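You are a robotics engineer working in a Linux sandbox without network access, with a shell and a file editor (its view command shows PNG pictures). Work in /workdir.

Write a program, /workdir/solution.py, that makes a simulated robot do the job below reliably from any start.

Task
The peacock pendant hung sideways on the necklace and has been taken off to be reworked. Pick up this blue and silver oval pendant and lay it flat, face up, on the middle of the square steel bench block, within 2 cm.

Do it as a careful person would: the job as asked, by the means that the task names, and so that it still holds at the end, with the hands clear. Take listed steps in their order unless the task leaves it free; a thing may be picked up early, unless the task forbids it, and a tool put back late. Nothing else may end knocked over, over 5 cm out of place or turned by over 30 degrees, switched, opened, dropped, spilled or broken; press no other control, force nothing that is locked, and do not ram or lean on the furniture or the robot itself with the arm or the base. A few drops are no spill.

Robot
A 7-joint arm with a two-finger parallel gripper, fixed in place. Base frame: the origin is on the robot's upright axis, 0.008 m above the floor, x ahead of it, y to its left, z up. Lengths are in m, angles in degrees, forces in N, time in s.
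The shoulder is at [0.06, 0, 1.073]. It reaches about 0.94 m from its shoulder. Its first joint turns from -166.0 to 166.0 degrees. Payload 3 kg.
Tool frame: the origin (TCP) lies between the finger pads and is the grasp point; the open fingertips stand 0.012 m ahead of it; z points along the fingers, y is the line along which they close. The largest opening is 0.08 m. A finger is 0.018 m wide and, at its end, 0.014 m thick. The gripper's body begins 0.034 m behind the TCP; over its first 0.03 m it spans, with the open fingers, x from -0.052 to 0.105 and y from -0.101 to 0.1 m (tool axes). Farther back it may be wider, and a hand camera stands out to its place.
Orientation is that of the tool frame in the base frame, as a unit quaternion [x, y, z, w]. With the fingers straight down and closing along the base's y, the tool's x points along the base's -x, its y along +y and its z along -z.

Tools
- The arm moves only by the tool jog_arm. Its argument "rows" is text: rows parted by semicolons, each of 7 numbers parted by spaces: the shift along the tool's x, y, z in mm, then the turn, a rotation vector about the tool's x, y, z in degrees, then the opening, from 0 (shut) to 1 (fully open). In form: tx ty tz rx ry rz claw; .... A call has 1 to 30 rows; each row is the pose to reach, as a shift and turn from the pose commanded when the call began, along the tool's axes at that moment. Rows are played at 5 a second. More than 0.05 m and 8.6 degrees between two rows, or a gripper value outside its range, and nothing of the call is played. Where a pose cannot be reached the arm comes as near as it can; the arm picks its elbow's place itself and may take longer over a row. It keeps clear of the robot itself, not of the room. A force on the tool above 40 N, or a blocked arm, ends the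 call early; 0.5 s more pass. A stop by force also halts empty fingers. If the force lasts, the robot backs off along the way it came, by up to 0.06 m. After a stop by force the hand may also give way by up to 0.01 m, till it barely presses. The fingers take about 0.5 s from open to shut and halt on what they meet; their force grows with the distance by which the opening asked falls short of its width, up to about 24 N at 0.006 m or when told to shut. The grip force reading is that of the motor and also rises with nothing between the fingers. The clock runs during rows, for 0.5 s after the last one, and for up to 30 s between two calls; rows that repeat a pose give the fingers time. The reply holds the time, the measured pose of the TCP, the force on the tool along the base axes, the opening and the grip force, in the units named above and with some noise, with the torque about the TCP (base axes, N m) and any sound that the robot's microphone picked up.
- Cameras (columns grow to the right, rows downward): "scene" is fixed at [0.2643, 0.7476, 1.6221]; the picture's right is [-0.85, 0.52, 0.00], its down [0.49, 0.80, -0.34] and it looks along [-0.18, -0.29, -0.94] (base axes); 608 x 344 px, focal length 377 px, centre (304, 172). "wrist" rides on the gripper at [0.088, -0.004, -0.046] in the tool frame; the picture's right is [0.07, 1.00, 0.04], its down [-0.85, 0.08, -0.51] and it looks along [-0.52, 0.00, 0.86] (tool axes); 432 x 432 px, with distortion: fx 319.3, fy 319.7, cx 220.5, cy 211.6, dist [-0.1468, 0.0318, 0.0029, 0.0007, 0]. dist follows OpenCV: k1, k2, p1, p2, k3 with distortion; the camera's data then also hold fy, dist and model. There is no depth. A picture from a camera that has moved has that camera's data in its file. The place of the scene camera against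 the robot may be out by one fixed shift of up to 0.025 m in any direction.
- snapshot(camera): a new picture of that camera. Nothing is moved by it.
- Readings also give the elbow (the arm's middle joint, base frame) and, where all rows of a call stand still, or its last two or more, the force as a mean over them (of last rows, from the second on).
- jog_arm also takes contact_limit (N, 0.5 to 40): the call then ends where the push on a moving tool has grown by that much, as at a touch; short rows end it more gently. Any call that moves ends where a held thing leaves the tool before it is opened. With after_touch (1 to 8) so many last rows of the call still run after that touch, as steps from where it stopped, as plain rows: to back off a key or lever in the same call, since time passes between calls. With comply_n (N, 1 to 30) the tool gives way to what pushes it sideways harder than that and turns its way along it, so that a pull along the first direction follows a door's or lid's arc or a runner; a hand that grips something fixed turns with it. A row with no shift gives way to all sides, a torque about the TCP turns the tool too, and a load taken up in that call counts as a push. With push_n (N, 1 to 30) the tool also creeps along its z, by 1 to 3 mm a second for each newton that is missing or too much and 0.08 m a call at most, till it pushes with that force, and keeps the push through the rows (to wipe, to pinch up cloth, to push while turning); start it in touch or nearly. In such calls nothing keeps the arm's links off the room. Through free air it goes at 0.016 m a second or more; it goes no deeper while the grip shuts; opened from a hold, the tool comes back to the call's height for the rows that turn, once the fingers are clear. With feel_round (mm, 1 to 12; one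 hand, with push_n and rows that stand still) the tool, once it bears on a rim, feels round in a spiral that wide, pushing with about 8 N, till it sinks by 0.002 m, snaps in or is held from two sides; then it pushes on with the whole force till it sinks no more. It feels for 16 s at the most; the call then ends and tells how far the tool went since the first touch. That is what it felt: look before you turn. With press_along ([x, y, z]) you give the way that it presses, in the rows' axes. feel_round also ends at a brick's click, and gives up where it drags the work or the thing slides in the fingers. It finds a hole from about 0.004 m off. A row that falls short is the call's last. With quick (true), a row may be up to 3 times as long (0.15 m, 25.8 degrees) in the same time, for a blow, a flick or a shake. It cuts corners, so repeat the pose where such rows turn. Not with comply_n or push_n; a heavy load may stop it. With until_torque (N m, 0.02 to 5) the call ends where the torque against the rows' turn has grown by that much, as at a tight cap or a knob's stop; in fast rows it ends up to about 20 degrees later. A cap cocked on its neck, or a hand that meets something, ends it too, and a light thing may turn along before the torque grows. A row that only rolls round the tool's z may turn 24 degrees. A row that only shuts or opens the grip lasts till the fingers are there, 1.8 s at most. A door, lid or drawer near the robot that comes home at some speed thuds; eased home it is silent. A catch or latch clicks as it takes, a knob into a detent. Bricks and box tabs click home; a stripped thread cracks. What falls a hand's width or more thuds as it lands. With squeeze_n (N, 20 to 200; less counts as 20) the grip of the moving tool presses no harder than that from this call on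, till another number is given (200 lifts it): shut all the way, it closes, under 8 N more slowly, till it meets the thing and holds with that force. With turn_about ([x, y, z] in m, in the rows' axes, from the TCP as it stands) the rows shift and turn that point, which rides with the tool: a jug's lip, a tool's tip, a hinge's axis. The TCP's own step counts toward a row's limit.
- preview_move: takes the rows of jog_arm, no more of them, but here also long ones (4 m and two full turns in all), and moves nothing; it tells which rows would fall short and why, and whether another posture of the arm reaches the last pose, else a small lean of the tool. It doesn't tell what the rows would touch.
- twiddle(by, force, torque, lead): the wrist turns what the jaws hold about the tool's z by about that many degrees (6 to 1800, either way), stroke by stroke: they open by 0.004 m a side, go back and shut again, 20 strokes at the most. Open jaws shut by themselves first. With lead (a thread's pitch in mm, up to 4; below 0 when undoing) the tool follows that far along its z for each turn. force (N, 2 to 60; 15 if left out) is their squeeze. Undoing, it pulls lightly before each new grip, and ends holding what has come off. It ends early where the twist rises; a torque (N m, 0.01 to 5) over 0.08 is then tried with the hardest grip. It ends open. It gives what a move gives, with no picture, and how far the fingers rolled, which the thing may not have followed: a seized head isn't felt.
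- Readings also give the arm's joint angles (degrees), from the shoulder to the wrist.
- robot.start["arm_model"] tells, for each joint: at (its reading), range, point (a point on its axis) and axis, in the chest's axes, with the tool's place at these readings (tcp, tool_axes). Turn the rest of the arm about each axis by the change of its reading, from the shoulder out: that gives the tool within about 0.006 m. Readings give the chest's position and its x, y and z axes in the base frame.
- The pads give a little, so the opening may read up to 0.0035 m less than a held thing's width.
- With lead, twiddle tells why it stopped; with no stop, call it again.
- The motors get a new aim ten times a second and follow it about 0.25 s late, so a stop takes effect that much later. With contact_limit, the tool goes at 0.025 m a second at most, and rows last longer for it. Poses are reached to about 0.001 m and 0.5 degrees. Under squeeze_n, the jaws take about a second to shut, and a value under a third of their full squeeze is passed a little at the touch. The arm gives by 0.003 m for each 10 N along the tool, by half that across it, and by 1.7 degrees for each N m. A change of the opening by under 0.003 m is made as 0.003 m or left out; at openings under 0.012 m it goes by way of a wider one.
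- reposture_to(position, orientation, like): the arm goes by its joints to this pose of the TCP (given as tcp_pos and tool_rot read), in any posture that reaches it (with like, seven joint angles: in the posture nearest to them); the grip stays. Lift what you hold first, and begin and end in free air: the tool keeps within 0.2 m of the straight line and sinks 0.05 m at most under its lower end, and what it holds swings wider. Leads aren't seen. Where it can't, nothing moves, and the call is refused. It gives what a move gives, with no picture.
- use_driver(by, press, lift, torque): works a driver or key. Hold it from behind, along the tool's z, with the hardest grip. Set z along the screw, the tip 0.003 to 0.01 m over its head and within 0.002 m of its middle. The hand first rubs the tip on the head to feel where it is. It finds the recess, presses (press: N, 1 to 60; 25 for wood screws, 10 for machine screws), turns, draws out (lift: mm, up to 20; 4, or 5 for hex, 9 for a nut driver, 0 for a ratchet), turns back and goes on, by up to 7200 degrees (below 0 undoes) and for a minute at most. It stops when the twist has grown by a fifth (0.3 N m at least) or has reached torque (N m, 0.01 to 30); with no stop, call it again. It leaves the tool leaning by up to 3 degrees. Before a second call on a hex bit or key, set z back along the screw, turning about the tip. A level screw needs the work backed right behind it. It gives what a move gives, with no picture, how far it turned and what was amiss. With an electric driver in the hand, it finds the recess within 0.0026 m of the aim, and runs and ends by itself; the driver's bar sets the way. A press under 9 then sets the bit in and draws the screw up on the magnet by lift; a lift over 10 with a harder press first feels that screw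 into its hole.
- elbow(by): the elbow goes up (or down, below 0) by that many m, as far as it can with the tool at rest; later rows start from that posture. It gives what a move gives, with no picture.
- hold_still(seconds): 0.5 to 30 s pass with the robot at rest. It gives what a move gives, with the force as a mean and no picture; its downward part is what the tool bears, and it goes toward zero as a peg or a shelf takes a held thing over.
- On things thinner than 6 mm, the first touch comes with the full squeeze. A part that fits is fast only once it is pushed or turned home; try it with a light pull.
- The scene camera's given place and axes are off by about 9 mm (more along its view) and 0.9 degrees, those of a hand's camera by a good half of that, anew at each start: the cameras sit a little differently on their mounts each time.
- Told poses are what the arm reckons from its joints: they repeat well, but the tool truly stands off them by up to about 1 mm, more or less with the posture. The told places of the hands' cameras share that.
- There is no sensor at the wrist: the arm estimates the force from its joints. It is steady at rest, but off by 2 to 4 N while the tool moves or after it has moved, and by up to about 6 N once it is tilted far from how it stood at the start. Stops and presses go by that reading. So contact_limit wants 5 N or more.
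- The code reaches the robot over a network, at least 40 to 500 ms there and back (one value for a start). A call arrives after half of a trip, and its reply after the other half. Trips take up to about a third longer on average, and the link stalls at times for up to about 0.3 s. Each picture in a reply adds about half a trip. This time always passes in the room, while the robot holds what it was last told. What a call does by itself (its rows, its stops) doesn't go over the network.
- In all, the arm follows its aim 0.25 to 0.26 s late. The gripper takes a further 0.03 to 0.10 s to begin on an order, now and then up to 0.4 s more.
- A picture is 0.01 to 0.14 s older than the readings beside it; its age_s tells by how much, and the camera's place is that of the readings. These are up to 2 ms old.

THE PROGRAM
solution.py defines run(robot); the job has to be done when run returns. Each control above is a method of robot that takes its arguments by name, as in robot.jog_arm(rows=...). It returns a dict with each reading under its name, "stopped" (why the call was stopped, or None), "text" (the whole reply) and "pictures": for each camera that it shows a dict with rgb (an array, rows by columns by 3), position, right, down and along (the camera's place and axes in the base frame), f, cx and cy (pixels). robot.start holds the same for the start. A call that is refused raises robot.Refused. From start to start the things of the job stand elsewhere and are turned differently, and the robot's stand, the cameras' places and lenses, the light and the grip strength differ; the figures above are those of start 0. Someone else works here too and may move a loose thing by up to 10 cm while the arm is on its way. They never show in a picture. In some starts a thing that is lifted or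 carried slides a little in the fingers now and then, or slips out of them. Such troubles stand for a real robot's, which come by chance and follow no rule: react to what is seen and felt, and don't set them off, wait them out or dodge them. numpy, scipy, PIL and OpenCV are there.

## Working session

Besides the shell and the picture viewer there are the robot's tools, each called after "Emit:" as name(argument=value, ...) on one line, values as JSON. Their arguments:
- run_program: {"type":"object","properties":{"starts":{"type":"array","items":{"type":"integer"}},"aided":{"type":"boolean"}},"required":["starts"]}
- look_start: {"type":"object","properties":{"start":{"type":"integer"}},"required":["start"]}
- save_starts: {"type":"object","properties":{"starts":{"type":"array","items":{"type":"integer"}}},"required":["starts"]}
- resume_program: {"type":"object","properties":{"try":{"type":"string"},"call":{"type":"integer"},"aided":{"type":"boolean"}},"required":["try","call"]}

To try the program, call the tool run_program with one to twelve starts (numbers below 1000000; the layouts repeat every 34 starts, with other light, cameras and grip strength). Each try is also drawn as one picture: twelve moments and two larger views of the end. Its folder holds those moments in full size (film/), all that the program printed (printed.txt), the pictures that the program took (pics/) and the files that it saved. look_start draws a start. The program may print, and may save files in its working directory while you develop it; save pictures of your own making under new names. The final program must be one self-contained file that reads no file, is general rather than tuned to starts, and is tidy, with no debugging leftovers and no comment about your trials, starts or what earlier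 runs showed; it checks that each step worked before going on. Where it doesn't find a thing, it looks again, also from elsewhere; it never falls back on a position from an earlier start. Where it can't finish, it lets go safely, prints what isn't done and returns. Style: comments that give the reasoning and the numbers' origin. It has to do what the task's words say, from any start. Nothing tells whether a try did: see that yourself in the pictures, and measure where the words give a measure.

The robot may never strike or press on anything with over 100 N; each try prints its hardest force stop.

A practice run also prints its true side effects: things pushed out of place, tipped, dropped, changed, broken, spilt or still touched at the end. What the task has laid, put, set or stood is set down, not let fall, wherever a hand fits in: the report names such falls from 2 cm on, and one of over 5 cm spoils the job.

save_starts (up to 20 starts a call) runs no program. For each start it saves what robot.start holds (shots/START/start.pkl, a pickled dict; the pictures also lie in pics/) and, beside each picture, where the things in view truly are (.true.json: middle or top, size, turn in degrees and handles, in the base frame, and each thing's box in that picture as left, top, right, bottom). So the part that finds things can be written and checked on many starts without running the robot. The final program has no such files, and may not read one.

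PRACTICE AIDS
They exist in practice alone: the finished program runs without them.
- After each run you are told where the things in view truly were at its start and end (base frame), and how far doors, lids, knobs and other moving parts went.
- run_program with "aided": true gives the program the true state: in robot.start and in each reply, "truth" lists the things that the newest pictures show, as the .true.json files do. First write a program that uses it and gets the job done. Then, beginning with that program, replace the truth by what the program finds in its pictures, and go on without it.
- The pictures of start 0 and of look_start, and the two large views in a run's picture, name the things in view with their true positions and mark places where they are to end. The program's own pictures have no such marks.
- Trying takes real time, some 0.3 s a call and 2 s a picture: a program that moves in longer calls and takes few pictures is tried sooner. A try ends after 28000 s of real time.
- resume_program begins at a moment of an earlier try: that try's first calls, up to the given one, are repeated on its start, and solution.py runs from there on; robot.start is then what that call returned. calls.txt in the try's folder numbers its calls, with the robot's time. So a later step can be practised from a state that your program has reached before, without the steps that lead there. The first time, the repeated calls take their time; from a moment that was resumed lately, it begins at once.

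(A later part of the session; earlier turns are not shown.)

Emit:
run_program(starts=[107,109,117,112,209,8,23,24,29,30,31,32])

```text
start 107: the program ran to its end; ended at 136 s after 92 calls; force stops 0; side effects: none; picture: runs/031_start107/film.png
truly, at the start (base frame, m): peacock pendant middle [0.06, 0.604, 0.762], turned -99.0 degrees; bench block face top [0.259, 0.69, 0.775], turned -45.0 degrees; steel bench block middle [0.259, 0.69, 0.766], turned -39.0 degrees; copper disc middle [0.192, 0.755, 0.757], turned -48.0 degrees; copper disc middle [0.22, 0.751, 0.757], turned -60.0 degrees; turquoise bead middle [0.369, 0.645, 0.76], turned 32.0 degrees; carnelian bead middle [0.352, 0.677, 0.76], turned -91.0 degrees; copper disc middle [0.217, 0.788, 0.757], turned -12.0 degrees; flat-nose pliers middle [0.452, 0.565, 0.76], turned 17.0 degrees; flat-nose pliers handle middle [0.434, 0.596, 0.761], turned to -0.0 degrees (shut 17.0, open 0.0); digital caliper middle [0.263, 0.808, 0.761], turned -30.0 degrees; caliper slide middle [0.245, 0.833, 0.762], slid to 0.022 (shut 0.0, open 0.1); chain-nose pliers middle [0.512, 0.4, 0.76], turned -47.0 degrees; stone bead link middle [0.498, 0.673, 0.764], turned -39.0 degrees
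truly, at the end (base frame, m): peacock pendant middle [0.271, 0.697, 0.781], turned 153.0 degrees; bench block face top [0.271, 0.699, 0.775], turned -45.0 degrees; steel bench block middle [0.271, 0.699, 0.766], turned -39.0 degrees; turquoise bead middle [0.369, 0.645, 0.76], turned 32.0 degrees; carnelian bead middle [0.352, 0.677, 0.76], turned -91.0 degrees; copper disc middle [0.22, 0.751, 0.757], turned -60.0 degrees; copper disc middle [0.192, 0.755, 0.757], turned -48.0 degrees; flat-nose pliers handle middle [0.434, 0.596, 0.761], turned to -0.0 degrees (shut 17.0, open 0.0); flat-nose pliers middle [0.452, 0.565, 0.76], turned 17.0 degrees; copper disc middle [0.217, 0.788, 0.757], turned -12.0 degrees; digital caliper middle [0.263, 0.808, 0.761], turned -30.0 degrees; caliper slide middle [0.245, 0.833, 0.762], slid to 0.022 (shut 0.0, open 0.1); ear wire middle [0.463, 0.725, 0.76], turned -41.0 degrees; stone bead link middle [0.498, 0.673, 0.764], turned -39.0 degrees; stone bead link middle [0.51, 0.684, 0.764], turned -64.0 degrees; howlite bead middle [0.474, 0.763, 0.764], turned 45.0 degrees
truly, parts that move: flat-nose pliers handle turns from 17 (shut) to 0 (open) degrees: -0 at the start, -0 to -0 on the way, -0 at the end; caliper slide slides from 0 (shut) to 100 (open) mm: 22 at the start, 22 to 22 on the way, 22 at the end; chain-nose pliers handle turns from 17 (shut) to 0 (open) degrees: -0 at the start, -0 to -0 on the way, -0 at the end; bead box lid turns from 0 (shut) to 105 (open) degrees: 105 at the start, 105 to 105 on the way, 105 at the end; large jump ring end turns from 0 (shut) to 35 (open) degrees: 0 at the start, 0 to 0 on the way, 0 at the end; large jump ring end turns from 0 (shut) to 35 (open) degrees: -0 at the start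, -0 to -0 on the way, -0 at the end
Done: the pendant lies face up on the middle of the bench block.

start 109: the program ran to its end; ended at 48 s after 33 calls; force stops 0; side effects: none; picture: runs/031_start109/film.png
truly, at the start (base frame, m): peacock pendant middle [0.321, 0.624, 0.775], turned 43.0 degrees; bench block face top [0.485, 0.621, 0.788], turned -34.0 degrees; turquoise bead middle [0.527, 0.554, 0.773], turned 4.0 degrees; steel bench block middle [0.485, 0.621, 0.779], turned -28.0 degrees; copper disc middle [0.4, 0.661, 0.77], turned -70.0 degrees; copper disc middle [0.426, 0.672, 0.77], turned -54.0 degrees; flat-nose pliers middle [0.648, 0.466, 0.774], turned -31.0 degrees; carnelian bead middle [0.612, 0.545, 0.773], turned -1.0 degrees; flat-nose pliers handle middle [0.659, 0.5, 0.774], turned to -0.0 degrees (shut 17.0, open 0.0); copper disc middle [0.542, 0.659, 0.77], turned -95.0 degrees; chain-nose pliers middle [0.691, 0.257, 0.774], turned -1.0 degrees; chain-nose pliers handle middle [0.682, 0.295, 0.774], turned to -0.0 degrees (shut 17.0, open 0.0)
truly, at the end (base frame, m): peacock pendant middle [0.486, 0.622, 0.794], turned -37.0 degrees; bench block face top [0.485, 0.621, 0.788], turned -34.0 degrees; turquoise bead middle [0.527, 0.554, 0.773], turned 4.0 degrees; steel bench block middle [0.485, 0.621, 0.779], turned -28.0 degrees; copper disc middle [0.4, 0.661, 0.77], turned -70.0 degrees; copper disc middle [0.426, 0.672, 0.77], turned -54.0 degrees; carnelian bead middle [0.612, 0.545, 0.773], turned -1.0 degrees; copper disc middle [0.542, 0.659, 0.77], turned -95.0 degrees; flat-nose pliers middle [0.648, 0.466, 0.774], turned -31.0 degrees; flat-nose pliers handle middle [0.659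, 0.5, 0.774], turned to -0.0 degrees (shut 17.0, open 0.0); caliper slide middle [0.518, 0.736, 0.776], slid to 0.022 (shut 0.0, open 0.1); digital caliper middle [0.541, 0.715, 0.774], turned -18.0 degrees; howlite bead middle [0.697, 0.64, 0.777], turned -11.0 degrees; howlite bead middle [0.702, 0.657, 0.777], turned 130.0 degrees; chain-nose pliers handle middle [0.682, 0.295, 0.774], turned to -0.0 degrees (shut 17.0, open 0.0); chasing hammer middle [0.352, 0.807, 0.782], turned 27.0 degrees
truly, parts that move: flat-nose pliers handle turns from 17 (shut) to 0 (open) degrees: -0 at the start, -0 to -0 on the way, -0 at the end; chain-nose pliers handle turns from 17 (shut) to 0 (open) degrees: -0 at the start, -0 to -0 on the way, -0 at the end; caliper slide slides from 0 (shut) to 100 (open) mm: 22 at the start, 22 to 22 on the way, 22 at the end
Done: the pendant lies face up on the middle of the bench block.

start 117: the program ran to its end; ended at 74 s after 38 calls; force stops 0; side effects: none; picture: runs/031_start117/film.png
truly, at the start (base frame, m): peacock pendant middle [0.18, 0.553, 0.773], turned 39.0 degrees; bench block face top [0.376, 0.667, 0.786], turned -48.0 degrees; chain-nose pliers middle [0.618, 0.361, 0.772], turned -12.0 degrees; chain-nose pliers handle middle [0.617, 0.398, 0.772], turned to -0.0 degrees (shut 17.0, open 0.0); stone bead link middle [0.705, 0.292, 0.772], turned 147.0 degrees; stone bead link middle [0.702, 0.406, 0.772], turned 105.0 degrees; wire-wrapped silk bead middle [0.733, 0.344, 0.773], turned -85.0 degrees; stone bead link middle [0.75, 0.29, 0.772], turned -47.0 degrees; round pendant blank middle [0.762, 0.213, 0.769], turned -47.0 degrees; flat-nose pliers handle middle [0.511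, 0.572, 0.772], turned to -0.0 degrees (shut 17.0, open 0.0); wire-wrapped silk bead middle [0.78, 0.282, 0.773], turned -48.0 degrees; small clear bag middle [0.787, 0.346, 0.769]; stone bead link middle [0.806, 0.273, 0.772], turned -143.0 degrees; wire-wrapped silk bead middle [0.831, 0.281, 0.773], turned 3.0 degrees
truly, at the end (base frame, m): peacock pendant middle [0.377, 0.666, 0.792], turned -28.0 degrees; bench block face top [0.376, 0.667, 0.786], turned -48.0 degrees; turquoise bead middle [0.423, 0.52, 0.771], turned 41.0 degrees; copper disc middle [0.287, 0.647, 0.768], turned -26.0 degrees; steel bench block middle [0.376, 0.667, 0.777], turned -42.0 degrees; flat-nose pliers handle middle [0.511, 0.572, 0.772], turned to -0.0 degrees (shut 17.0, open 0.0); carnelian bead middle [0.437, 0.702, 0.771], turned -18.0 degrees; copper disc middle [0.414, 0.729, 0.768], turned -88.0 degrees; flat-nose pliers middle [0.547, 0.567, 0.772], turned 69.0 degrees; copper disc middle [0.335, 0.77, 0.768], turned -89.0 degrees; digital caliper middle [0.429, 0.818, 0.772], turned -92.0 degrees; stone bead link middle [0.61, 0.659, 0.775], turned -57.0 degrees; caliper slide middle [0.443, 0.846, 0.774], slid to 0.022 (shut 0.0, open 0.1); stone bead link middle [0.624, 0.665, 0.775], turned -82.0 degrees; chasing hammer middle [0.277, 0.808, 0.78], turned 60.0 degrees; turquoise bead middle [0.638, 0.687, 0.776], turned 27.0 degrees
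truly, parts that move: chain-nose pliers handle turns from 17 (shut) to 0 (open) degrees: -0 at the start, -0 to -0 on the way, -0 at the end; flat-nose pliers handle turns from 17 (shut) to 0 (open) degrees: -0 at the start, -0 to -0 on the way, -0 at the end; caliper slide slides from 0 (shut) to 100 (open) mm: 22 at the start, 22 to 22 on the way, 22 at the end
Done: the pendant lies face up on the middle of the bench block.

start 112: the program ran to its end; ended at 68 s after 44 calls; force stops 0; side effects: none; picture: runs/031_start112/film.png
truly, at the start (base frame, m): peacock pendant middle [0.068, 0.484, 0.769], turned 158.0 degrees; bench block face top [0.252, 0.695, 0.782], turned -58.0 degrees
truly, at the end (base frame, m): peacock pendant middle [0.254, 0.693, 0.788], turned 163.0 degrees; bench block face top [0.252, 0.695, 0.782], turned -58.0 degrees; turquoise bead middle [0.27, 0.591, 0.767], turned -6.0 degrees; steel bench block middle [0.252, 0.695, 0.772], turned -52.0 degrees; copper disc middle [0.132, 0.723, 0.764], turned -41.0 degrees; flat-nose pliers handle middle [0.402, 0.593, 0.768], turned to -0.0 degrees (shut 17.0, open 0.0); carnelian bead middle [0.391, 0.672, 0.767], turned -7.0 degrees; copper disc middle [0.182, 0.774, 0.764], turned 19.0 degrees; flat-nose pliers middle [0.44, 0.589, 0.767], turned 72.0 degrees; copper disc middle [0.23, 0.793, 0.764], turned 10.0 degrees; howlite bead middle [0.423, 0.77, 0.771], turned -24.0 degrees; howlite bead middle [0.451, 0.757, 0.771], turned 70.0 degrees; tiger eye bead middle [0.468, 0.75, 0.773], turned 23.0 degrees; caliper slide middle [0.291, 0.872, 0.769], slid to 0.022 (shut 0.0, open 0.1); stone bead link middle [0.509, 0.688, 0.771], turned -14.0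 degrees; digital caliper middle [0.317, 0.855, 0.767], turned -9.0 degrees
truly, parts that move: flat-nose pliers handle turns from 17 (shut) to 0 (open) degrees: -0 at the start, -0 to -0 on the way, -0 at the end; caliper slide slides from 0 (shut) to 100 (open) mm: 22 at the start, 22 to 22 on the way, 22 at the end; chain-nose pliers handle turns from 17 (shut) to 0 (open) degrees: -0 at the start, -0 to -0 on the way, -0 at the end; large jump ring end turns from 0 (shut) to 35 (open) degrees: 0 at the start, 0 to 0 on the way, 0 at the end; large jump ring end turns from 0 (shut) to 35 (open) degrees: -0 at the start, -0 to -0 on the way, -0 at the end
Done: the pendant lies face up on the middle of the bench block.

start 209: the program ran to its end; ended at 98 s after 56 calls; force stops 0; side effects: none; picture: runs/031_start209/film.png
truly, at the start (base frame, m): peacock pendant middle [0.06, 0.604, 0.762], turned -99.0 degrees; bench block face top [0.259, 0.69, 0.775], turned -45.0 degrees
truly, at the end (base frame, m): peacock pendant middle [0.258, 0.69, 0.781], turned -17.0 degrees; bench block face top [0.259, 0.69, 0.775], turned -45.0 degrees; steel bench block middle [0.259, 0.69, 0.766], turned -39.0 degrees; turquoise bead middle [0.369, 0.645, 0.76], turned 32.0 degrees; copper disc middle [0.22, 0.751, 0.757], turned -60.0 degrees; copper disc middle [0.192, 0.755, 0.757], turned -48.0 degrees; flat-nose pliers handle middle [0.434, 0.596, 0.761], turned to -0.0 degrees (shut 17.0, open 0.0); flat-nose pliers middle [0.452, 0.565, 0.76], turned 17.0 degrees; copper disc middle [0.217, 0.788, 0.757], turned -12.0 degrees; digital caliper middle [0.263, 0.808, 0.761], turned -30.0 degrees; caliper slide middle [0.245, 0.833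, 0.762], slid to 0.022 (shut 0.0, open 0.1); chain-nose pliers middle [0.513, 0.4, 0.76], turned -47.0 degrees; bead organiser box middle [0.517, 0.723, 0.77], turned -49.0 degrees; chain-nose pliers handle middle [0.533, 0.429, 0.761], turned to -0.0 degrees (shut 17.0, open 0.0); chasing hammer middle [0.16, 0.909, 0.769], turned 24.0 degrees
truly, parts that move: caliper slide slides from 0 (shut) to 100 (open) mm: 22 at the start, 22 to 22 on the way, 22 at the end; flat-nose pliers handle turns from 17 (shut) to 0 (open) degrees: -0 at the start, -0 to -0 on the way, -0 at the end; chain-nose pliers handle turns from 17 (shut) to 0 (open) degrees: -0 at the start, -0 to -0 on the way, -0 at the end
Done: the pendant lies face up on the middle of the bench block.

start 8: the program ran to its end; ended at 70 s after 44 calls; force stops 0; side effects: none; picture: runs/031_start8/film.png
truly, at the start (base frame, m): peacock pendant middle [0.071, 0.612, 0.761], turned -64.0 degrees; bench block face top [0.269, 0.713, 0.774], turned -35.0 degrees
truly, at the end (base frame, m): peacock pendant middle [0.27, 0.713, 0.78], turned -19.0 degrees; bench block face top [0.269, 0.713, 0.774], turned -35.0 degrees; copper disc middle [0.199, 0.674, 0.756], turned -2.0 degrees; steel bench block middle [0.269, 0.713, 0.765], turned -29.0 degrees; carnelian bead middle [0.344, 0.709, 0.759], turned -49.0 degrees; turquoise bead middle [0.395, 0.661, 0.759], turned 35.0 degrees; flat-nose pliers middle [0.452, 0.535, 0.76], turned 2.0 degrees; flat-nose pliers handle middle [0.443, 0.57, 0.76], turned to -0.0 degrees (shut 17.0, open 0.0); copper disc middle [0.304, 0.781, 0.756], turned -26.0 degrees; copper disc middle [0.183, 0.791, 0.756], turned -4.0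 degrees; howlite bead middle [0.462, 0.728, 0.763], turned 2.0 degrees; howlite bead middle [0.462, 0.745, 0.763], turned 143.0 degrees; jasper bead middle [0.46, 0.766, 0.764], turned 2.0 degrees; howlite bead middle [0.477, 0.744, 0.763], turned 49.0 degrees; howlite bead middle [0.493, 0.729, 0.763], turned 96.0 degrees; jasper bead middle [0.46, 0.783, 0.764], turned 143.0 degrees
truly, parts that move: flat-nose pliers handle turns from 17 (shut) to 0 (open) degrees: -0 at the start, -0 to -0 on the way, -0 at the end; chain-nose pliers handle turns from 17 (shut) to 0 (open) degrees: -0 at the start, -0 to -0 on the way, -0 at the end; caliper slide slides from 0 (shut) to 100 (open) mm: 22 at the start, 22 to 22 on the way, 22 at the end
Done: the pendant lies face up on the middle of the bench block.

start 23: the program ran to its end; ended at 53 s after 33 calls; force stops 0; side effects: none; picture: runs/031_start23/film.png
truly, at the start (base frame, m): peacock pendant middle [0.396, 0.427, 0.769], turned 71.0 degrees; bench block face top [0.406, 0.694, 0.782], turned -61.0 degrees; turquoise bead middle [0.432, 0.611, 0.767], turned -28.0 degrees; carnelian bead middle [0.512, 0.616, 0.767], turned -92.0 degrees; steel bench block middle [0.406, 0.694, 0.773], turned -55.0 degrees; flat-nose pliers handle middle [0.577, 0.546, 0.768], turned to -0.0 degrees (shut 17.0, open 0.0); flat-nose pliers middle [0.605, 0.528, 0.767], turned 44.0 degrees; copper disc middle [0.323, 0.73, 0.764], turned -22.0 degrees; copper disc middle [0.362, 0.746, 0.764], turned 4.0 degrees; chain-nose pliers middle [0.658, 0.415, 0.768], turned -98.0 degrees; copper disc middle [0.377, 0.777, 0.764], turned -78.0 degrees
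truly, at the end (base frame, m): peacock pendant middle [0.407, 0.694, 0.788], turned 152.0 degrees; bench block face top [0.406, 0.694, 0.782], turned -61.0 degrees; turquoise bead middle [0.432, 0.611, 0.767], turned -28.0 degrees; steel bench block middle [0.406, 0.694, 0.773], turned -55.0 degrees; copper disc middle [0.323, 0.73, 0.764], turned -22.0 degrees; carnelian bead middle [0.512, 0.616, 0.767], turned -92.0 degrees; copper disc middle [0.362, 0.746, 0.764], turned 4.0 degrees; copper disc middle [0.377, 0.777, 0.764], turned -78.0 degrees; flat-nose pliers handle middle [0.577, 0.546, 0.768], turned to -0.0 degrees (shut 17.0, open 0.0); flat-nose pliers middle [0.605, 0.528, 0.767], turned 44.0 degrees; howlite bead middle [0.581, 0.734, 0.771], turned -11.0 degrees; howlite bead middle [0.585, 0.75, 0.771], turned 130.0 degrees; digital caliper middle [0.466, 0.828, 0.768], turned -27.0 degrees; chasing hammer middle [0.294, 0.804, 0.776], turned 66.0 degrees; caliper slide middle [0.447, 0.851, 0.77], slid to 0.022 (shut 0.0, open 0.1); howlite bead middle [0.612, 0.727, 0.771], turned 83.0 degrees
truly, parts that move: flat-nose pliers handle turns from 17 (shut) to 0 (open) degrees: -0 at the start, -0 to -0 on the way, -0 at the end; caliper slide slides from 0 (shut) to 100 (open) mm: 22 at the start, 22 to 22 on the way, 22 at the end; chain-nose pliers handle turns from 17 (shut) to 0 (open) degrees: -0 at the start, -0 to -0 on the way, -0 at the end; large jump ring end turns from 0 (shut) to 35 (open) degrees: 0 at the start, 0 to 0 on the way, 0 at the end
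Done: the pendant lies face up on the middle of the bench block.

start 24: the program ran to its end; ended at 60 s after 33 calls; force stops 0; side effects: none; picture: runs/031_start24/film.png
truly, at the start (base frame, m): peacock pendant middle [0.458, 0.385, 0.775], turned -142.0 degrees; bench block face top [0.417, 0.677, 0.789], turned -53.0 degrees
truly, at the end (base frame, m): peacock pendant middle [0.419, 0.677, 0.794], turned 151.0 degrees; bench block face top [0.417, 0.677, 0.789], turned -53.0 degrees; steel bench block middle [0.417, 0.677, 0.779], turned -47.0 degrees; turquoise bead middle [0.487, 0.628, 0.773], turned 17.0 degrees; copper disc middle [0.306, 0.701, 0.77], turned -96.0 degrees; flat-nose pliers middle [0.598, 0.505, 0.774], turned -19.0 degrees; copper disc middle [0.333, 0.774, 0.77], turned -13.0 degrees; copper disc middle [0.433, 0.771, 0.77], turned -59.0 degrees; flat-nose pliers handle middle [0.602, 0.538, 0.774], turned to -0.0 degrees (shut 17.0, open 0.0); carnelian bead middle [0.559, 0.691, 0.773], turned -10.0 degrees; digital caliper middle [0.498, 0.792, 0.774], turned -71.0 degrees; caliper slide middle [0.5, 0.823, 0.776], slid to 0.022 (shut 0.0, open 0.1); chasing hammer middle [0.359, 0.813, 0.782], turned 71.0 degrees; chain-nose pliers middle [0.707, 0.411, 0.774], turned -83.0 degrees; tiger eye bead middle [0.652, 0.75, 0.779], turned 20.0 degrees; stone bead link middle [0.69, 0.686, 0.778], turned -17.0 degrees
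truly, parts that move: flat-nose pliers handle turns from 17 (shut) to 0 (open) degrees: -0 at the start, -0 to -0 on the way, -0 at the end; chain-nose pliers handle turns from 17 (shut) to 0 (open) degrees: -0 at the start, -0 to -0 on the way, -0 at the end; caliper slide slides from 0 (shut) to 100 (open) mm: 22 at the start, 22 to 22 on the way, 22 at the end; bead box lid turns from 0 (shut) to 105 (open) degrees: 105 at the start, 105 to 105 on the way, 105 at the end; large jump ring end turns from 0 (shut) to 35 (open) degrees: 0 at the start, 0 to 0 on the way, 0 at the end
Done: the pendant lies face up on the middle of the bench block.

start 29: the program ran to its end; ended at 57 s after 33 calls; force stops 0; side effects: none; picture: runs/031_start29/film.png
truly, at the start (base frame, m): peacock pendant middle [0.559, 0.33, 0.771], turned 56.0 degrees; bench block face top [0.432, 0.632, 0.785], turned -57.0 degrees; flat-nose pliers middle [0.555, 0.45, 0.77], turned 16.0 degrees; flat-nose pliers handle middle [0.538, 0.481, 0.77], turned to -0.0 degrees (shut 17.0, open 0.0); chain-nose pliers middle [0.677, 0.356, 0.77], turned -95.0 degrees; stone bead link middle [0.745, 0.209, 0.77], turned 156.0 degrees; chain-nose pliers handle middle [0.712, 0.361, 0.77], turned to -0.0 degrees (shut 17.0, open 0.0); stone bead link middle [0.758, 0.372, 0.77], turned 99.0 degrees
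truly, at the end (base frame, m): peacock pendant middle [0.432, 0.632, 0.79], turned 148.0 degrees; bench block face top [0.432, 0.632, 0.785], turned -57.0 degrees; turquoise bead middle [0.46, 0.482, 0.77], turned -21.0 degrees; steel bench block middle [0.432, 0.632, 0.775], turned -51.0 degrees; copper disc middle [0.306, 0.646, 0.766], turned -51.0 degrees; copper disc middle [0.359, 0.676, 0.766], turned -107.0 degrees; flat-nose pliers handle middle [0.538, 0.481, 0.77], turned to -0.0 degrees (shut 17.0, open 0.0); carnelian bead middle [0.534, 0.593, 0.77], turned -59.0 degrees; flat-nose pliers middle [0.555, 0.45, 0.77], turned 16.0 degrees; copper disc middle [0.415, 0.702, 0.766], turned -57.0 degrees; caliper slide middle [0.491, 0.752, 0.772], slid to 0.022 (shut 0.0, open 0.1); digital caliper middle [0.515, 0.733, 0.77], turned -13.0 degrees; stone bead link middle [0.679, 0.591, 0.774], turned -68.0 degrees; stone bead link middle [0.694, 0.594, 0.774], turned -93.0 degrees; chain-nose pliers middle [0.677, 0.356, 0.77], turned -95.0 degrees; chasing hammer middle [0.373, 0.828, 0.778], turned 17.0 degrees
truly, parts that move: flat-nose pliers handle turns from 17 (shut) to 0 (open) degrees: -0 at the start, -0 to -0 on the way, -0 at the end; chain-nose pliers handle turns from 17 (shut) to 0 (open) degrees: -0 at the start, -0 to -0 on the way, -0 at the end; caliper slide slides from 0 (shut) to 100 (open) mm: 22 at the start, 22 to 22 on the way, 22 at the end; bead box catch turns from 0 (shut) to 30 (open) degrees: -0 at the start, -0 to -0 on the way, -0 at the end; bead box lid turns from 0 (shut) to 105 (open) degrees: 105 at the start, 105 to 105 on the way, 105 at the end; large jump ring end turns from 0 (shut) to 35 (open) degrees: -0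 at the start, -0 to -0 on the way, -0 at the end
Done: the pendant lies face up on the middle of the bench block.

start 30: the program ran to its end; ended at 52 s after 33 calls; force stops 0; side effects: none; picture: runs/031_start30/film.png
truly, at the start (base frame, m): peacock pendant middle [0.161, 0.494, 0.769], turned 22.0 degrees; bench block face top [0.415, 0.616, 0.782], turned -58.0 degrees; copper disc middle [0.305, 0.695, 0.764], turned -102.0 degrees
truly, at the end (base frame, m): peacock pendant middle [0.415, 0.615, 0.788], turned -31.0 degrees; bench block face top [0.415, 0.616, 0.782], turned -58.0 degrees; turquoise bead middle [0.435, 0.529, 0.767], turned 22.0 degrees; steel bench block middle [0.415, 0.616, 0.773], turned -52.0 degrees; carnelian bead middle [0.492, 0.637, 0.767], turned -47.0 degrees; copper disc middle [0.305, 0.695, 0.764], turned -102.0 degrees; copper disc middle [0.422, 0.693, 0.764], turned -50.0 degrees; flat-nose pliers handle middle [0.549, 0.483, 0.768], turned to -0.0 degrees (shut 17.0, open 0.0); copper disc middle [0.375, 0.711, 0.764], turned -13.0 degrees; flat-nose pliers middle [0.57, 0.454, 0.768], turned 23.0 degrees; ear wire middle [0.606, 0.614, 0.768], turned -42.0 degrees; chasing hammer middle [0.266, 0.765, 0.776], turned 22.0 degrees; stone bead link middle [0.64, 0.563, 0.771], turned -39.0 degrees; howlite bead middle [0.597, 0.676, 0.771], turned -49.0 degrees; howlite bead middle [0.617, 0.652, 0.771], turned 45.0 degrees; digital caliper middle [0.487, 0.768, 0.768], turned -50.0 degrees
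truly, parts that move: flat-nose pliers handle turns from 17 (shut) to 0 (open) degrees: -0 at the start, -0 to -0 on the way, -0 at the end; caliper slide slides from 0 (shut) to 100 (open) mm: 22 at the start, 22 to 22 on the way, 22 at the end; bead box lid turns from 0 (shut) to 105 (open) degrees: 105 at the start, 105 to 105 on the way, 105 at the end; large jump ring end turns from 0 (shut) to 35 (open) degrees: 0 at the start, 0 to 0 on the way, 0 at the end; large jump ring end turns from 0 (shut) to 35 (open) degrees: -0 at the start, -0 to -0 on the way, -0 at the end
Done: the pendant lies face up on the middle of the bench block.

start 31: the program ran to its end; ended at 346 s after 214 calls; force stops 2, the hardest at 40 N; side effects: none; picture: runs/031_start31/film.png
truly, at the start (base frame, m): peacock pendant middle [0.153, 0.642, 0.756], turned -115.0 degrees; bench block face top [0.367, 0.647, 0.77], turned -49.0 degrees; chain-nose pliers middle [0.65, 0.295, 0.755], turned -84.0 degrees; flat-nose pliers middle [0.592, 0.499, 0.755], turned 52.0 degrees; chain-nose pliers handle middle [0.685, 0.307, 0.755], turned to -0.0 degrees (shut 17.0, open 0.0); flat-nose pliers handle middle [0.558, 0.515, 0.755], turned to -0.0 degrees (shut 17.0, open 0.0); stone bead link middle [0.743, 0.297, 0.755], turned 135.0 degrees; stone bead link middle [0.73, 0.372, 0.755], turned 52.0 degrees; wire-wrapped silk bead middle [0.746, 0.329, 0.756], turned -83.0 degrees; stone bead link middle [0.764, 0.275, 0.755], turned -45.0 degrees; steel bench block middle [0.367, 0.647, 0.76], turned -43.0 degrees
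truly, at the end (base frame, m): peacock pendant middle [0.375, 0.643, 0.775], turned 154.0 degrees; bench block face top [0.376, 0.643, 0.77], turned -49.0 degrees; steel bench block middle [0.376, 0.643, 0.76], turned -43.0 degrees; turquoise bead middle [0.46, 0.588, 0.755], turned 6.0 degrees; copper disc middle [0.313, 0.717, 0.751], turned -28.0 degrees; copper disc middle [0.373, 0.736, 0.751], turned -37.0 degrees; copper disc middle [0.412, 0.734, 0.751], turned -59.0 degrees; flat-nose pliers handle middle [0.558, 0.515, 0.755], turned to -0.0 degrees (shut 17.0, open 0.0); carnelian bead middle [0.545, 0.677, 0.755], turned 2.0 degrees; flat-nose pliers middle [0.592, 0.499, 0.755], turned 52.0 degrees; digital caliper middle [0.448, 0.775, 0.755], turned -28.0 degrees; caliper slide middle [0.429, 0.799, 0.757], slid to 0.022 (shut 0.0, open 0.1); howlite bead middle [0.59, 0.668, 0.758], turned 11.0 degrees; howlite bead middle [0.584, 0.684, 0.758], turned 152.0 degrees; jasper bead middle [0.579, 0.705, 0.759], turned 11.0 degrees; jasper bead middle [0.577, 0.722, 0.759], turned 152.0 degrees
truly, parts that move: chain-nose pliers handle turns from 17 (shut) to 0 (open) degrees: -0 at the start, -0 to -0 on the way, -0 at the end; flat-nose pliers handle turns from 17 (shut) to 0 (open) degrees: -0 at the start, -0 to -0 on the way, -0 at the end; caliper slide slides from 0 (shut) to 100 (open) mm: 22 at the start, 22 to 22 on the way, 22 at the end; bead box catch turns from 0 (shut) to 30 (open) degrees: -0 at the start, -0 to -0 on the way, -0 at the end; bead box lid turns from 0 (shut) to 105 (open) degrees: 105 at the start, 105 to 105 on the way, 105 at the end; white task lamp switch turns from 0 (shut) to 60 (open) degrees: 60 at the start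, 60 to 60 on the way, 60 at the end
Done: the pendant lies face up on the middle of the bench block.

start 32: the program ran to its end; ended at 63 s after 33 calls; force stops 0; side effects: none; picture: runs/031_start32/film.png
truly, at the start (base frame, m): peacock pendant middle [0.397, 0.28, 0.77], turned 13.0 degrees; bench block face top [0.394, 0.634, 0.784], turned -57.0 degrees; copper disc middle [0.309, 0.624, 0.765], turned -40.0 degrees; turquoise bead middle [0.412, 0.525, 0.768], turned -16.0 degrees; steel bench block middle [0.394, 0.634, 0.774], turned -51.0 degrees; copper disc middle [0.344, 0.744, 0.765], turned -13.0 degrees; copper disc middle [0.386, 0.719, 0.765], turned -50.0 degrees
truly, at the end (base frame, m): peacock pendant middle [0.393, 0.632, 0.789], turned -28.0 degrees; bench block face top [0.394, 0.634, 0.784], turned -57.0 degrees; turquoise bead middle [0.412, 0.525, 0.768], turned -16.0 degrees; copper disc middle [0.309, 0.624, 0.765], turned -40.0 degrees; steel bench block middle [0.394, 0.634, 0.774], turned -51.0 degrees; carnelian bead middle [0.483, 0.558, 0.768], turned -90.0 degrees; copper disc middle [0.386, 0.719, 0.765], turned -50.0 degrees; copper disc middle [0.344, 0.744, 0.765], turned -13.0 degrees; flat-nose pliers handle middle [0.561, 0.451, 0.769], turned to -0.0 degrees (shut 17.0, open 0.0); flat-nose pliers middle [0.595, 0.449, 0.769], turned 75.0 degrees; caliper slide middle [0.494, 0.798, 0.771], slid to 0.022 (shut 0.0, open 0.1); digital caliper middle [0.518, 0.779, 0.769], turned -14.0 degrees; stone bead link middle [0.658, 0.62, 0.773], turned -89.0 degrees; chasing hammer middle [0.369, 0.824, 0.777], turned 49.0 degrees; tiger eye bead middle [0.701, 0.646, 0.774], turned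 42.0 degrees; bead organiser box middle [0.706, 0.637, 0.778], turned -99.0 degrees
truly, parts that move: flat-nose pliers handle turns from 17 (shut) to 0 (open) degrees: -0 at the start, -0 to -0 on the way, -0 at the end; caliper slide slides from 0 (shut) to 100 (open) mm: 22 at the start, 22 to 22 on the way, 22 at the end; chain-nose pliers handle turns from 17 (shut) to 0 (open) degrees: -0 at the start, -0 to -0 on the way, -0 at the end; bead box lid turns from 0 (shut) to 105 (open) degrees: 105 at the start, 105 to 105 on the way, 105 at the end
Done: the pendant lies face up on the middle of the bench block.
```

```bash
cd /workdir && python dev/summ.py 031
```

```text
8 V6:0.071,0.613,h26,o0.51,b0.36 V7:0.071,0.613,h29,o0.60,b0.45 G(0,0,0.007) pick:True w0.0205 carry:T w0.0205 set:T V10:0.270,0.713,h72,o0.59,b0.43
23 V6:0.398,0.426,h162,o0.74,b0.39 V7:0.396,0.426,h162,o0.71,b0.22 G(0,0,0.007) pick:True w0.0207 carry:T w0.0207 set:T V10:0.408,0.694,h62,o0.73,b0.32
24 V6:0.457,0.386,h128,o0.67,b0.47 V7:0.458,0.386,h128,o0.75,b0.33 G(0,0,0.007) pick:True w0.0198 carry:T w0.0198 set:T V10:0.419,0.676,h60,o0.74,b0.35
29 V6:0.560,0.330,h146,o0.74,b0.42 V7:0.559,0.331,h148,o0.77,b0.28 G(0,0,0.007) pick:True w0.0205 carry:T w0.0205 set:T V10:0.432,0.632,h57,o0.75,b0.32
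30 V6:0.160,0.494,h115,o0.58,b0.42 V7:0.162,0.493,h112,o0.57,b0.50 G(0,0,0.007) pick:True w0.0205 carry:T w0.0205 set:T V10:0.415,0.614,h58,o0.62,b0.51
31 V6:0.154,0.642,h155,o0.53,b0.35 V7:0.154,0.642,h156,o0.65,b0.23 G(0,0,0.007) pick:True w0.0205 SLIP carry:F w0.0000 noblock V9:0.217,0.643,h32,o0.78,b0.99 V10:0.217,0.642,h37,o0.77,b1.00 G(0,0,0.007) pick:True w0.0205 carry:T w0.0203 set:T V13:0.369,0.647,h65,o0.73,b0.94 V14:0.368,0.646,h66,o0.72,b0.95 G(0,0,0.007) SLIP EDGE:None V16:0.426,0.660,h-49,o0.55,b0.91 V17:0.424,0.663,h132,o0.77,b0.99 G(80,0,0.007) V18:0.423,0.661,h163,o0.61,b0.95 V19:0.424,0.662,h140,o0.74,b1.00 G(70,0,0.007) pick:True w0.0348 carry:T w0.0348 set:T V22:0.375,0.643,h-1,o0.63,b0.96 V23:0.374,0.644,h-7,o0.74,b0.97 G(0,0,0.007) pick:True w0.0208 SLIP carry:F w0.0000 V25:0.385,0.652,h37,o0.69,b0.98 V26:0.385,0.653,h35,o0.72,b0.99 G(0,0,0.007) pick:True w0.0211 carry:T w0.0211 set:T V29:0.379,0.646,h56,o0.71,b0.95 V30:0.379,0.646,h56,o0.73,b0.96 G(0,0,0.007) SLIP EDGE:None V32:0.386,0.664,h50,o0.78,b0.97 V33:0.386,0.664,h51,o0.77,b0.98 G(0,0,0.007) pick:True w0.0205 carry:T w0.0205 set:T V36:0.379,0.646,h61,o0.72,b0.95 V37:0.378,0.646,h61,o0.72,b0.96 G(0,0,0.007) EDGE:-1 carry:T w0.0103 LAY set:T V40:0.360,0.648,h-12,o0.64,b0.20 V41:0.360,0.647,h-9,o0.58,b0.05 G(0,0,0.007) pick:False w0.0370 V43:0.361,0.647,h-10,o0.66,b0.12 V44:0.361,0.648,h172,o0.59,b0.04 G(0,0,0.007) pick:True w0.0208 carry:T w0.0208 set:T V47:0.376,0.642,h64,o0.71,b0.24
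32 V6:0.397,0.280,h103,o0.70,b0.40 V7:0.398,0.280,h103,o0.65,b0.53 G(0,0,0.007) pick:True w0.0205 carry:T w0.0205 set:T noblock V10:0.393,0.631,h64,o0.62,b0.49
107 V6:0.060,0.605,h172,o0.54,b0.42 V7:0.061,0.605,h170,o0.67,b0.35 G(0,0,0.007) V8:NONE V9:-0.021,0.651,h172,o0.44,b0.33 V10:-0.021,0.651,h175,o0.65,b0.36 G(0,0,0.007) pick:True w0.0197 SLIP carry:F w0.0000 V12:0.142,0.673,h37,o0.80,b0.99 V13:0.142,0.673,h37,o0.81,b1.00 G(0,0,0.007) pick:True w0.0203 carry:T w0.0203 set:T V16:0.256,0.689,h72,o0.72,b1.00 V17:0.256,0.689,h73,o0.72,b0.99 G(0,0,0.007) EDGE:-1 carry:T w0.0103 SLIP LAY set:T V20:0.203,0.713,h100,o0.50,b0.31 V21:0.202,0.713,h99,o0.65,b0.32 G(10,0,0.003) pick:True w0.0200 carry:T w0.0200 set:T V24:0.271,0.697,h64,o0.67,b0.24
109 V6:0.321,0.623,h133,o0.59,b0.45 V7:0.321,0.623,h136,o0.62,b0.52 G(0,0,0.007) pick:True w0.0202 carry:T w0.0202 set:T V10:0.486,0.621,h54,o0.54,b0.49
112 V6:0.068,0.483,h72,o0.51,b0.26 V7:0.068,0.483,h70,o0.59,b0.26 G(0,0,0.007) pick:True w0.0199 carry:T w0.0199 set:T V10:0.254,0.693,h73,o0.64,b0.26
117 V6:0.180,0.553,h130,o0.60,b0.40 V7:0.181,0.553,h132,o0.61,b0.51 G(0,0,0.007) V8:0.104,0.517,h144,o0.47,b0.61 V9:0.103,0.518,h138,o0.61,b0.50 G(0,0,0.005) pick:True w0.0205 carry:T w0.0205 set:T V12:0.377,0.666,h62,o0.59,b0.47
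209 V6:0.060,0.605,h-10,o0.43,b0.34 V7:0.061,0.605,h172,o0.62,b0.23 G(0,0,0.007) pick:True w0.0199 SLIP carry:F w0.0000 noblock V9:0.159,0.652,h34,o0.67,b0.25 V10:0.159,0.652,h32,o0.64,b0.21 G(0,0,0.007) pick:True w0.0199 carry:T w0.0199 set:T V13:0.258,0.691,h74,o0.59,b0.19
```

```bash
cd /workdir && awk '/V14/,/V16/' runs/031_start31/log.txt | cut -c1-170 | head -70; echo ......; awk '/V30/,/V32/' runs/031_start31/log.txt | cut -c1-170 | head -50
```

```text
look  -> V14 
pendant_in (,V14) -> Pendant([0.3683 0.6463],0.7689,65.58,0.7169,0.9466,0.878) 
plan_grasp  -> Grasp(0,0,0.007) 
play (4) -> True t74.5 [0.3686, 0.6469, 0.8144] h246 w0.0343 F[0.9, 0.9, 0.4]  
look  -> V15 
centred  -> True 
play (2) -> True t76.3 [0.3686, 0.6469, 0.8145] h246 w0.0302 F[0.9, 0.9, 0.3]  
play (17) -> False t80.1 [0.3689, 0.6459, 0.7818] h246 w0.0302 F[0.8, -1.8, 0.9] stopped in row 15: the force on the tool changed by as much  
play (1) -> True t81.0 [0.3688, 0.6459, 0.7817] h246 w0.0302 F[0.5, -1.2, 0.5]  
play (2) -> True t82.2 [0.367, 0.6468, 0.7851] h245 w0.0302 F[1.6, -0.5, -1.1]  
play (7) -> True t84.5 [0.367, 0.6466, 0.7849] h245 w0.0205 F[1.5, -0.6, -1.1]  
play (3) -> True t86.5 [0.367, 0.6467, 0.785] h245 w0.0305 F[1.5, -0.6, -1.1]  
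play (3) -> True t87.8 [0.369, 0.6459, 0.7849] h246 w0.0305 F[0.2, -1.1, 0.7]  
play (7) -> True t90.2 [0.3689, 0.6458, 0.7847] h246 w0.0205 F[-0.2, -1.4, 0.1]  
play (3) -> True t92.2 [0.369, 0.6458, 0.7848] h246 w0.0305 F[-0.3, -0.9, 0.1]  
play (3) -> True t93.5 [0.3676, 0.6467, 0.7859] h246 w0.0305 F[-0.4, -0.8, 0.9]  
play (7) -> True t95.8 [0.3678, 0.6466, 0.7856] h246 w0.0208 F[-0.1, -0.6, 1.0]  
play (3) -> True t97.6 [0.3677, 0.6466, 0.7857] h246 w0.0300 F[-0.6, -1.6, 3.6]  
play (4) -> True t99.9 [0.3688, 0.6463, 0.7856] h246 w0.0300 F[0.6, 0.1, 3.4]  
play (7) -> False t102.1 [0.3683, 0.646, 0.7839] h246 w0.0038 F[1.1, 0.6, 1.4] stopped in row 5: the held thing left the tool; the commande 
play (6) -> True t104.1 [0.3677, 0.6466, 0.7854] h246 w0.0300 F[-0.2, -0.5, 3.3]  
stand_on_edge  -> None 
play (3) -> True t106.2 [0.3748, 0.6434, 0.8389] h246 w0.0340 F[0.2, -0.5, -0.3]  
play (3) -> True t107.5 [0.3685, 0.6464, 0.8887] h246 w0.0340 F[-0.2, -1.3, 1.0]  
look  -> V16 
......
look  -> V30 
pendant_in (,V30) -> Pendant([0.379  0.6458],0.7689,56.5,0.7269,0.9582,0.878) 
plan_grasp  -> Grasp(0,0,0.007) 
play (4) -> True t194.5 [0.3789, 0.646, 0.8143] h237 w0.0370 F[1.3, 1.3, 1.7]  
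look  -> V31 
centred  -> True 
play (3) -> True t196.3 [0.3789, 0.646, 0.8144] h237 w0.0302 F[1.3, 1.3, 1.6]  
play (17) -> False t200.2 [0.3791, 0.6456, 0.782] h237 w0.0302 F[-0.2, -1.2, 0.4] stopped in row 16: the force on the tool changed by as much  
play (1) -> True t201.1 [0.3791, 0.6456, 0.782] h237 w0.0302 F[-0.2, -1.3, 0.3]  
play (2) -> True t202.4 [0.3784, 0.6466, 0.7851] h237 w0.0302 F[0.2, -1.4, 1.7]  
play (7) -> True t205.0 [0.3783, 0.6466, 0.7851] h237 w0.0205 F[0.1, -1.4, 1.7]  
play (3) -> True t206.7 [0.3784, 0.6466, 0.7851] h237 w0.0305 F[0.1, -1.4, 1.6]  
play (3) -> True t208.1 [0.3796, 0.6448, 0.785] h237 w0.0305 F[-0.7, 0.8, -0.4]  
play (7) -> True t210.6 [0.3794, 0.6448, 0.7849] h237 w0.0205 F[-0.8, 0.7, -0.5]  
play (3) -> True t212.3 [0.3795, 0.6448, 0.785] h237 w0.0305 F[-0.3, 0.6, -0.9]  
play (3) -> True t213.7 [0.3788, 0.6465, 0.7856] h236 w0.0305 F[1.1, -0.5, 1.3]  
play (7) -> True t216.1 [0.3785, 0.6469, 0.7855] h236 w0.0205 F[1.0, -0.4, 0.6]  
play (3) -> True t217.8 [0.3785, 0.647, 0.7856] h236 w0.0305 F[1.0, -0.5, 0.6]  
play (4) -> True t219.4 [0.3796, 0.6455, 0.7857] h237 w0.0305 F[0.6, 0.2, -0.2]  
play (7) -> False t221.0 [0.3796, 0.6455, 0.7857] h237 w0.0135 F[0.6, 0.2, -0.4] stopped in row 3: the held thing left the tool; the commande 
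play (4) -> True t222.5 [0.3796, 0.6455, 0.7857] h237 w0.0302 F[0.5, -0.1, 0.0]  
stand_on_edge  -> None 
play (3) -> True t223.9 [0.3855, 0.6406, 0.839] h237 w0.0343 F[-0.1, -1.0, 0.7]  
play (3) -> True t225.2 [0.3795, 0.646, 0.8893] h237 w0.0343 F[0.4, 1.4, 0.2]  
look  -> V32 
```

```bash
cd /workdir && awk '/V17/,/V20/' runs/031_start107/log.txt | cut -c1-170 | head -40
```

```text
look  -> V17 
pendant_in (,V17) -> Pendant([0.2562 0.689 ],0.7746,72.62,0.7234,0.9919,0.9148) 
plan_grasp  -> Grasp(0,0,0.007) 
play (4) -> True t74.2 [0.2563, 0.6886, 0.8194] h252 w0.0373 F[0.9, -0.6, -1.3]  
look  -> V18 
centred  -> True 
play (3) -> True t75.5 [0.256, 0.6886, 0.8198] h253 w0.0302 F[0.1, -0.3, -0.9]  
play (17) -> False t79.2 [0.2559, 0.6895, 0.7873] h252 w0.0302 F[-0.1, 0.8, 1.1] stopped in row 16: the force on the tool changed by as much  
play (1) -> True t80.0 [0.2559, 0.6896, 0.7873] h252 w0.0302 F[-0.3, 0.6, 1.0]  
play (2) -> True t81.0 [0.2558, 0.6889, 0.791] h252 w0.0302 F[-0.3, 1.1, -1.2]  
play (7) -> True t83.1 [0.256, 0.6889, 0.791] h252 w0.0200 F[-0.5, 1.1, -1.1]  
play (3) -> True t84.7 [0.2561, 0.6889, 0.791] h252 w0.0300 F[-0.4, 1.0, -1.2]  
play (3) -> True t86.6 [0.2566, 0.6886, 0.7905] h252 w0.0300 F[1.3, -0.7, -0.4]  
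play (7) -> True t94.8 [0.2561, 0.6885, 0.7897] h252 w0.0103 F[0.1, 1.1, -0.3]  
stand_on_edge  -> -1 
play (3) -> True t96.0 [0.2565, 0.6885, 0.803] h253 w0.0103 F[0.0, -0.6, -2.5]  
play (2) -> True t97.0 [0.2593, 0.6914, 0.8018] h254 w0.0103 F[-0.1, -0.5, -0.6]  
look  -> V19 
block_support (V19,Block([0.2593 0.6914],52,0.7746)) -> 0.9789 
carry_to_block  -> True 
play (2) -> True t98.1 [0.2596, 0.6913, 0.803] h254 w0.0103 F[0.4, -0.1, -0.9]  
play (20) -> False t102.5 [0.2596, 0.6914, 0.8026] h115 w0.0000 F[0.0, -0.6, 0.3] stopped in row 20: the held thing left the tool; the command 
play (4) -> True t103.8 [0.2589, 0.6911, 0.8027] h115 w0.0000 F[1.1, 1.7, 0.1]  
play (8) -> False t106.0 [0.2598, 0.6917, 0.7912] h115 w0.0000 F[0.2, 1.3, 1.6] stopped in row 8: the force on the tool changed by as much a 
play (1) -> True t106.7 [0.2598, 0.692, 0.7924] h115 w0.0000 F[0.2, 2.0, 0.4]  
play (11) -> True t109.7 [0.2594, 0.6929, 0.7967] h115 w0.0300 F[-1.9, -1.1, 4.0]  
lay_over  -> True 
set_down  -> True 
play (3) -> True t110.9 [0.2771, 0.6994, 0.842] h115 w0.0340 F[0.2, 1.3, -0.8]  
play (4) -> True t112.3 [0.2585, 0.6929, 0.895] h115 w0.0340 F[0.7, 0.7, 0.5]  
look  -> V20 
```

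```bash
cd /workdir && grep -n "block_in\|False\|pendant_in" runs/031_start31/log.txt | cut -c1-190; cat runs/031_start31/calls.txt | sed -n 1,3p | cut -c1-200
```

```text
20:block_in (,V5) -> Block([0.3682 0.6455],48,0.7689) 
24:pendant_in (,V6,0.2) -> Pendant([0.1541 0.6419],0.7499,154.7,0.5286,0.3474,0.3561) 
27:pendant_in (,V7) -> Pendant([0.1538 0.6418],0.7499,155.5,0.6475,0.2302,0.2795) 
31:centred  -> False 
32:play (17) -> False t35.5 [0.1539, 0.6424, 0.7631] h156 w0.0365 F[0.9, -2.5, 1.6] stopped in row 16: the force on the tool changed by as much  
37:play (13) -> False t42.7 [0.2429, 0.6432, 0.7971] h193 w0.0000 F[-1.0, 0.3, 0.7] stopped in row 6: the held thing left the tool; the commande 
38:carry_to_block  -> False 
42:block_in (,V9) -> None 
43:pendant_in (,V9) -> Pendant([0.2168 0.6427],0.7499,31.68,0.7774,0.9897,0.9568) 
44:centred  -> False 
47:pendant_in (,V10) -> Pendant([0.2174 0.6423],0.7499,36.94,0.7737,0.9973,0.9271) 
51:centred  -> False 
52:play (17) -> False t54.5 [0.2172, 0.642, 0.7626] h217 w0.0370 F[0.1, -0.8, 2.0] stopped in row 16: the force on the tool changed by as much  
61:play (9) -> False t64.8 [0.3683, 0.646, 0.7823] h245 w0.0203 F[2.0, -2.5, 2.0] stopped in row 9: the force on the tool changed by as much a 
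68:block_in (,V13) -> Block([0.3686 0.6465],44,0.7689) 
69:pendant_in (,V13) -> Pendant([0.3686 0.6466],0.7689,65.06,0.7262,0.943,0.8964) 
73:pendant_in (,V14) -> Pendant([0.3683 0.6463],0.7689,65.58,0.7169,0.9466,0.878) 
79:play (17) -> False t80.1 [0.3689, 0.6459, 0.7818] h246 w0.0302 F[0.8, -1.8, 0.9] stopped in row 15: the force on the tool changed by as much  
91:play (7) -> False t102.1 [0.3683, 0.646, 0.7839] h246 w0.0038 F[1.1, 0.6, 1.4] stopped in row 5: the held thing left the tool; the commande 
97:block_in (,V16) -> Block([0.3752 0.6425],44,0.7689) 
98:pendant_in (,V16) -> Pendant([0.4264 0.6601],0.7499,-49.36,0.5521,0.9121,0.9089) 
99:centred  -> False 
102:pendant_in (,V17) -> Pendant([0.4244 0.6633],0.7499,132.5,0.7745,0.9886,0.9519) 
107:pendant_in (,V18) -> Pendant([0.4231 0.6609],0.7499,162.8,0.6095,0.9507,0.8949) 
111:pendant_in (,V19) -> Pendant([0.4243 0.6624],0.7499,139.9,0.7354,0.9978,0.9341) 
116:centred  -> False 
117:play (17) -> False t131.1 [0.4236, 0.6628, 0.7629] h210 w0.0518 F[0.3, -1.0, 0.1] stopped in row 16: the force on the tool changed by as much  
126:play (10) -> False t141.6 [0.3758, 0.6429, 0.7815] h244 w0.0348 F[1.1, 0.4, 1.8] stopped in row 9: the force on the tool changed by as much a 
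133:block_in (,V22) -> Block([0.3773 0.6434],48,0.7689) 
134:pendant_in (,V22) -> Pendant([0.3747 0.6432],0.7689,-0.9374,0.6329,0.9643,0.9448) 
138:pendant_in (,V23) -> Pendant([0.3736 0.6443],0.7689,-7.228,0.7414,0.9692,0.9075) 
143:play (17) -> False t156.9 [0.3731, 0.6446, 0.7817] h173 w0.0356 F[-0.2, -1.5, 1.2] stopped in row 16: the force on the tool changed by as much  
148:play (11) -> False t164.0 [0.3772, 0.6429, 0.7965] h236 w0.0000 F[0.3, -0.3, 1.6] stopped in row 9: the held thing left the tool; the commande 
149:carry_to_block  -> False 
153:block_in (,V25) -> Block([0.378  0.6425],48,0.7689) 
154:pendant_in (,V25) -> Pendant([0.3852 0.6525],0.7689,37.02,0.6944,0.9778,0.9187) 
155:centred  -> False 
158:pendant_in (,V26) -> Pendant([0.3845 0.6527],0.7689,35.27,0.7155,0.9875,0.9061) 
162:centred  -> False 
163:play (17) -> False t175.3 [0.3848, 0.6536, 0.7818] h215 w0.0370 F[0.4, -1.2, 1.6] stopped in row 16: the force on the tool changed by as much  
172:play (10) -> False t184.8 [0.3782, 0.6433, 0.7817] h244 w0.0208 F[0.5, 0.4, 1.4] stopped in row 9: the force on the tool changed by as much a 
179:block_in (,V29) -> Block([0.3773 0.6427],44,0.7689) 
180:pendant_in (,V29) -> Pendant([0.3794 0.6461],0.7689,56.19,0.7144,0.9475,0.8956) 
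184:pendant_in (,V30) -> Pendant([0.379  0.6458],0.7689,56.5,0.7269,0.9582,0.878) 
190:play (17) -> False t200.2 [0.3791, 0.6456, 0.782] h237 w0.0302 F[-0.2, -1.2, 0.4] stopped in row 16: the force on the tool changed by as much  
202:play (7) -> False t221.0 [0.3796, 0.6455, 0.7857] h237 w0.0135 F[0.6, 0.2, -0.4] stopped in row 3: the held thing left the tool; the commande 
208:block_in (,V32) -> Block([0.3769 0.6426],48,0.7689) 
209:pendant_in (,V32) -> Pendant([0.3861 0.6643],0.7689,50.47,0.7751,0.9686,0.9253) 
210:centred  -> False 
213:pendant_in (,V33) -> Pendant([0.3859 0.6641],0.7689,51.26,0.7682,0.9811,0.9001) 
217:centred  -> False 
218:play (17) -> False t233.8 [0.3858, 0.6641, 0.7816] h231 w0.0370 F[-0.5, -2.1, 2.3] stopped in row 16: the force on the tool changed by as much  
227:play (10) -> False t242.9 [0.377, 0.6427, 0.782] h244 w0.0205 F[-0.9, -0.5, 1.7] stopped in row 9: the force on the tool changed by as much a 
234:block_in (,V36) -> Block([0.3768 0.6425],48,0.7689) 
235:pendant_in (,V36) -> Pendant([0.3785 0.6459],0.7689,61.38,0.7229,0.9496,0.9063) 
239:pendant_in (,V37) -> Pendant([0.3782 0.6457],0.7689,61.31,0.7242,0.9551,0.8815) 
245:play (17) -> False t258.3 [0.3789, 0.646, 0.7817] h241 w0.0305 F[-2.1, -1.5, 1.2] stopped in row 16: the force on the tool changed by as much  
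268:play (8) -> False t296.7 [0.3761, 0.6422, 0.7877] h-27 w0.0103 F[0.6, 0.0, 0.8] stopped in row 6: the force on the tool changed by as much a 
276:block_in (,V40) -> Block([0.3748 0.6431],48,0.7689) 
277:pendant_in (,V40) -> Pendant([0.3605 0.6478],0.7689,-11.91,0.6438,0.2014,0.3029) 
278:centred  -> False 
281:pendant_in (,V41) -> Pendant([0.3601 0.6475],0.7689,-8.534,0.5754,0.04656,0.222) 
285:centred  -> False 
286:play (17) -> False t312.3 [0.3608, 0.6476, 0.7818] h-9 w0.0367 F[0.0, -3.2, 6.7] stopped in row 16: the force on the tool changed by as much  
287:play (1) -> False t313.5 [0.3608, 0.6475, 0.7819] h-9 w0.0367 F[1.3, -0.5, 0.3] stopped in row 1: the force on the tool passed its limit at  
288:play (8) -> False t314.3 [0.3606, 0.6474, 0.7819] h-9 w0.0367 F[-0.3, -1.9, -0.2] stopped in row 1: the force on the tool passed its limit at  
290:pick_up  -> False 
294:block_in (,V43) -> Block([0.3754 0.6419],48,0.7689) 
295:pendant_in (,V43) -> Pendant([0.3607 0.6475],0.7689,-9.956,0.6633,0.1224,0.2876) 
296:centred  -> False 
299:pendant_in (,V44) -> Pendant([0.3607 0.6476],0.7689,172.3,0.592,0.04176,0.2316) 
303:centred  -> False 
304:play (17) -> False t326.6 [0.3605, 0.6481, 0.7818] h-8 w0.0370 F[0.1, -0.9, 3.6] stopped in row 16: the force on the tool changed by as much  
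313:play (10) -> False t337.4 [0.3755, 0.6421, 0.7818] h64 w0.0208 F[0.4, -1.9, 2.2] stopped in row 10: the force on the tool changed by as much  
320:block_in (,V47) -> Block([0.3773 0.642 ],48,0.7689) 
321:pendant_in (,V47) -> Pendant([0.3759 0.6424],0.7689,63.8,0.7078,0.243,0.2814) 
1 1.8 s reposture_to
2 4.5 s jog_arm
3 4.8 s snapshot
```

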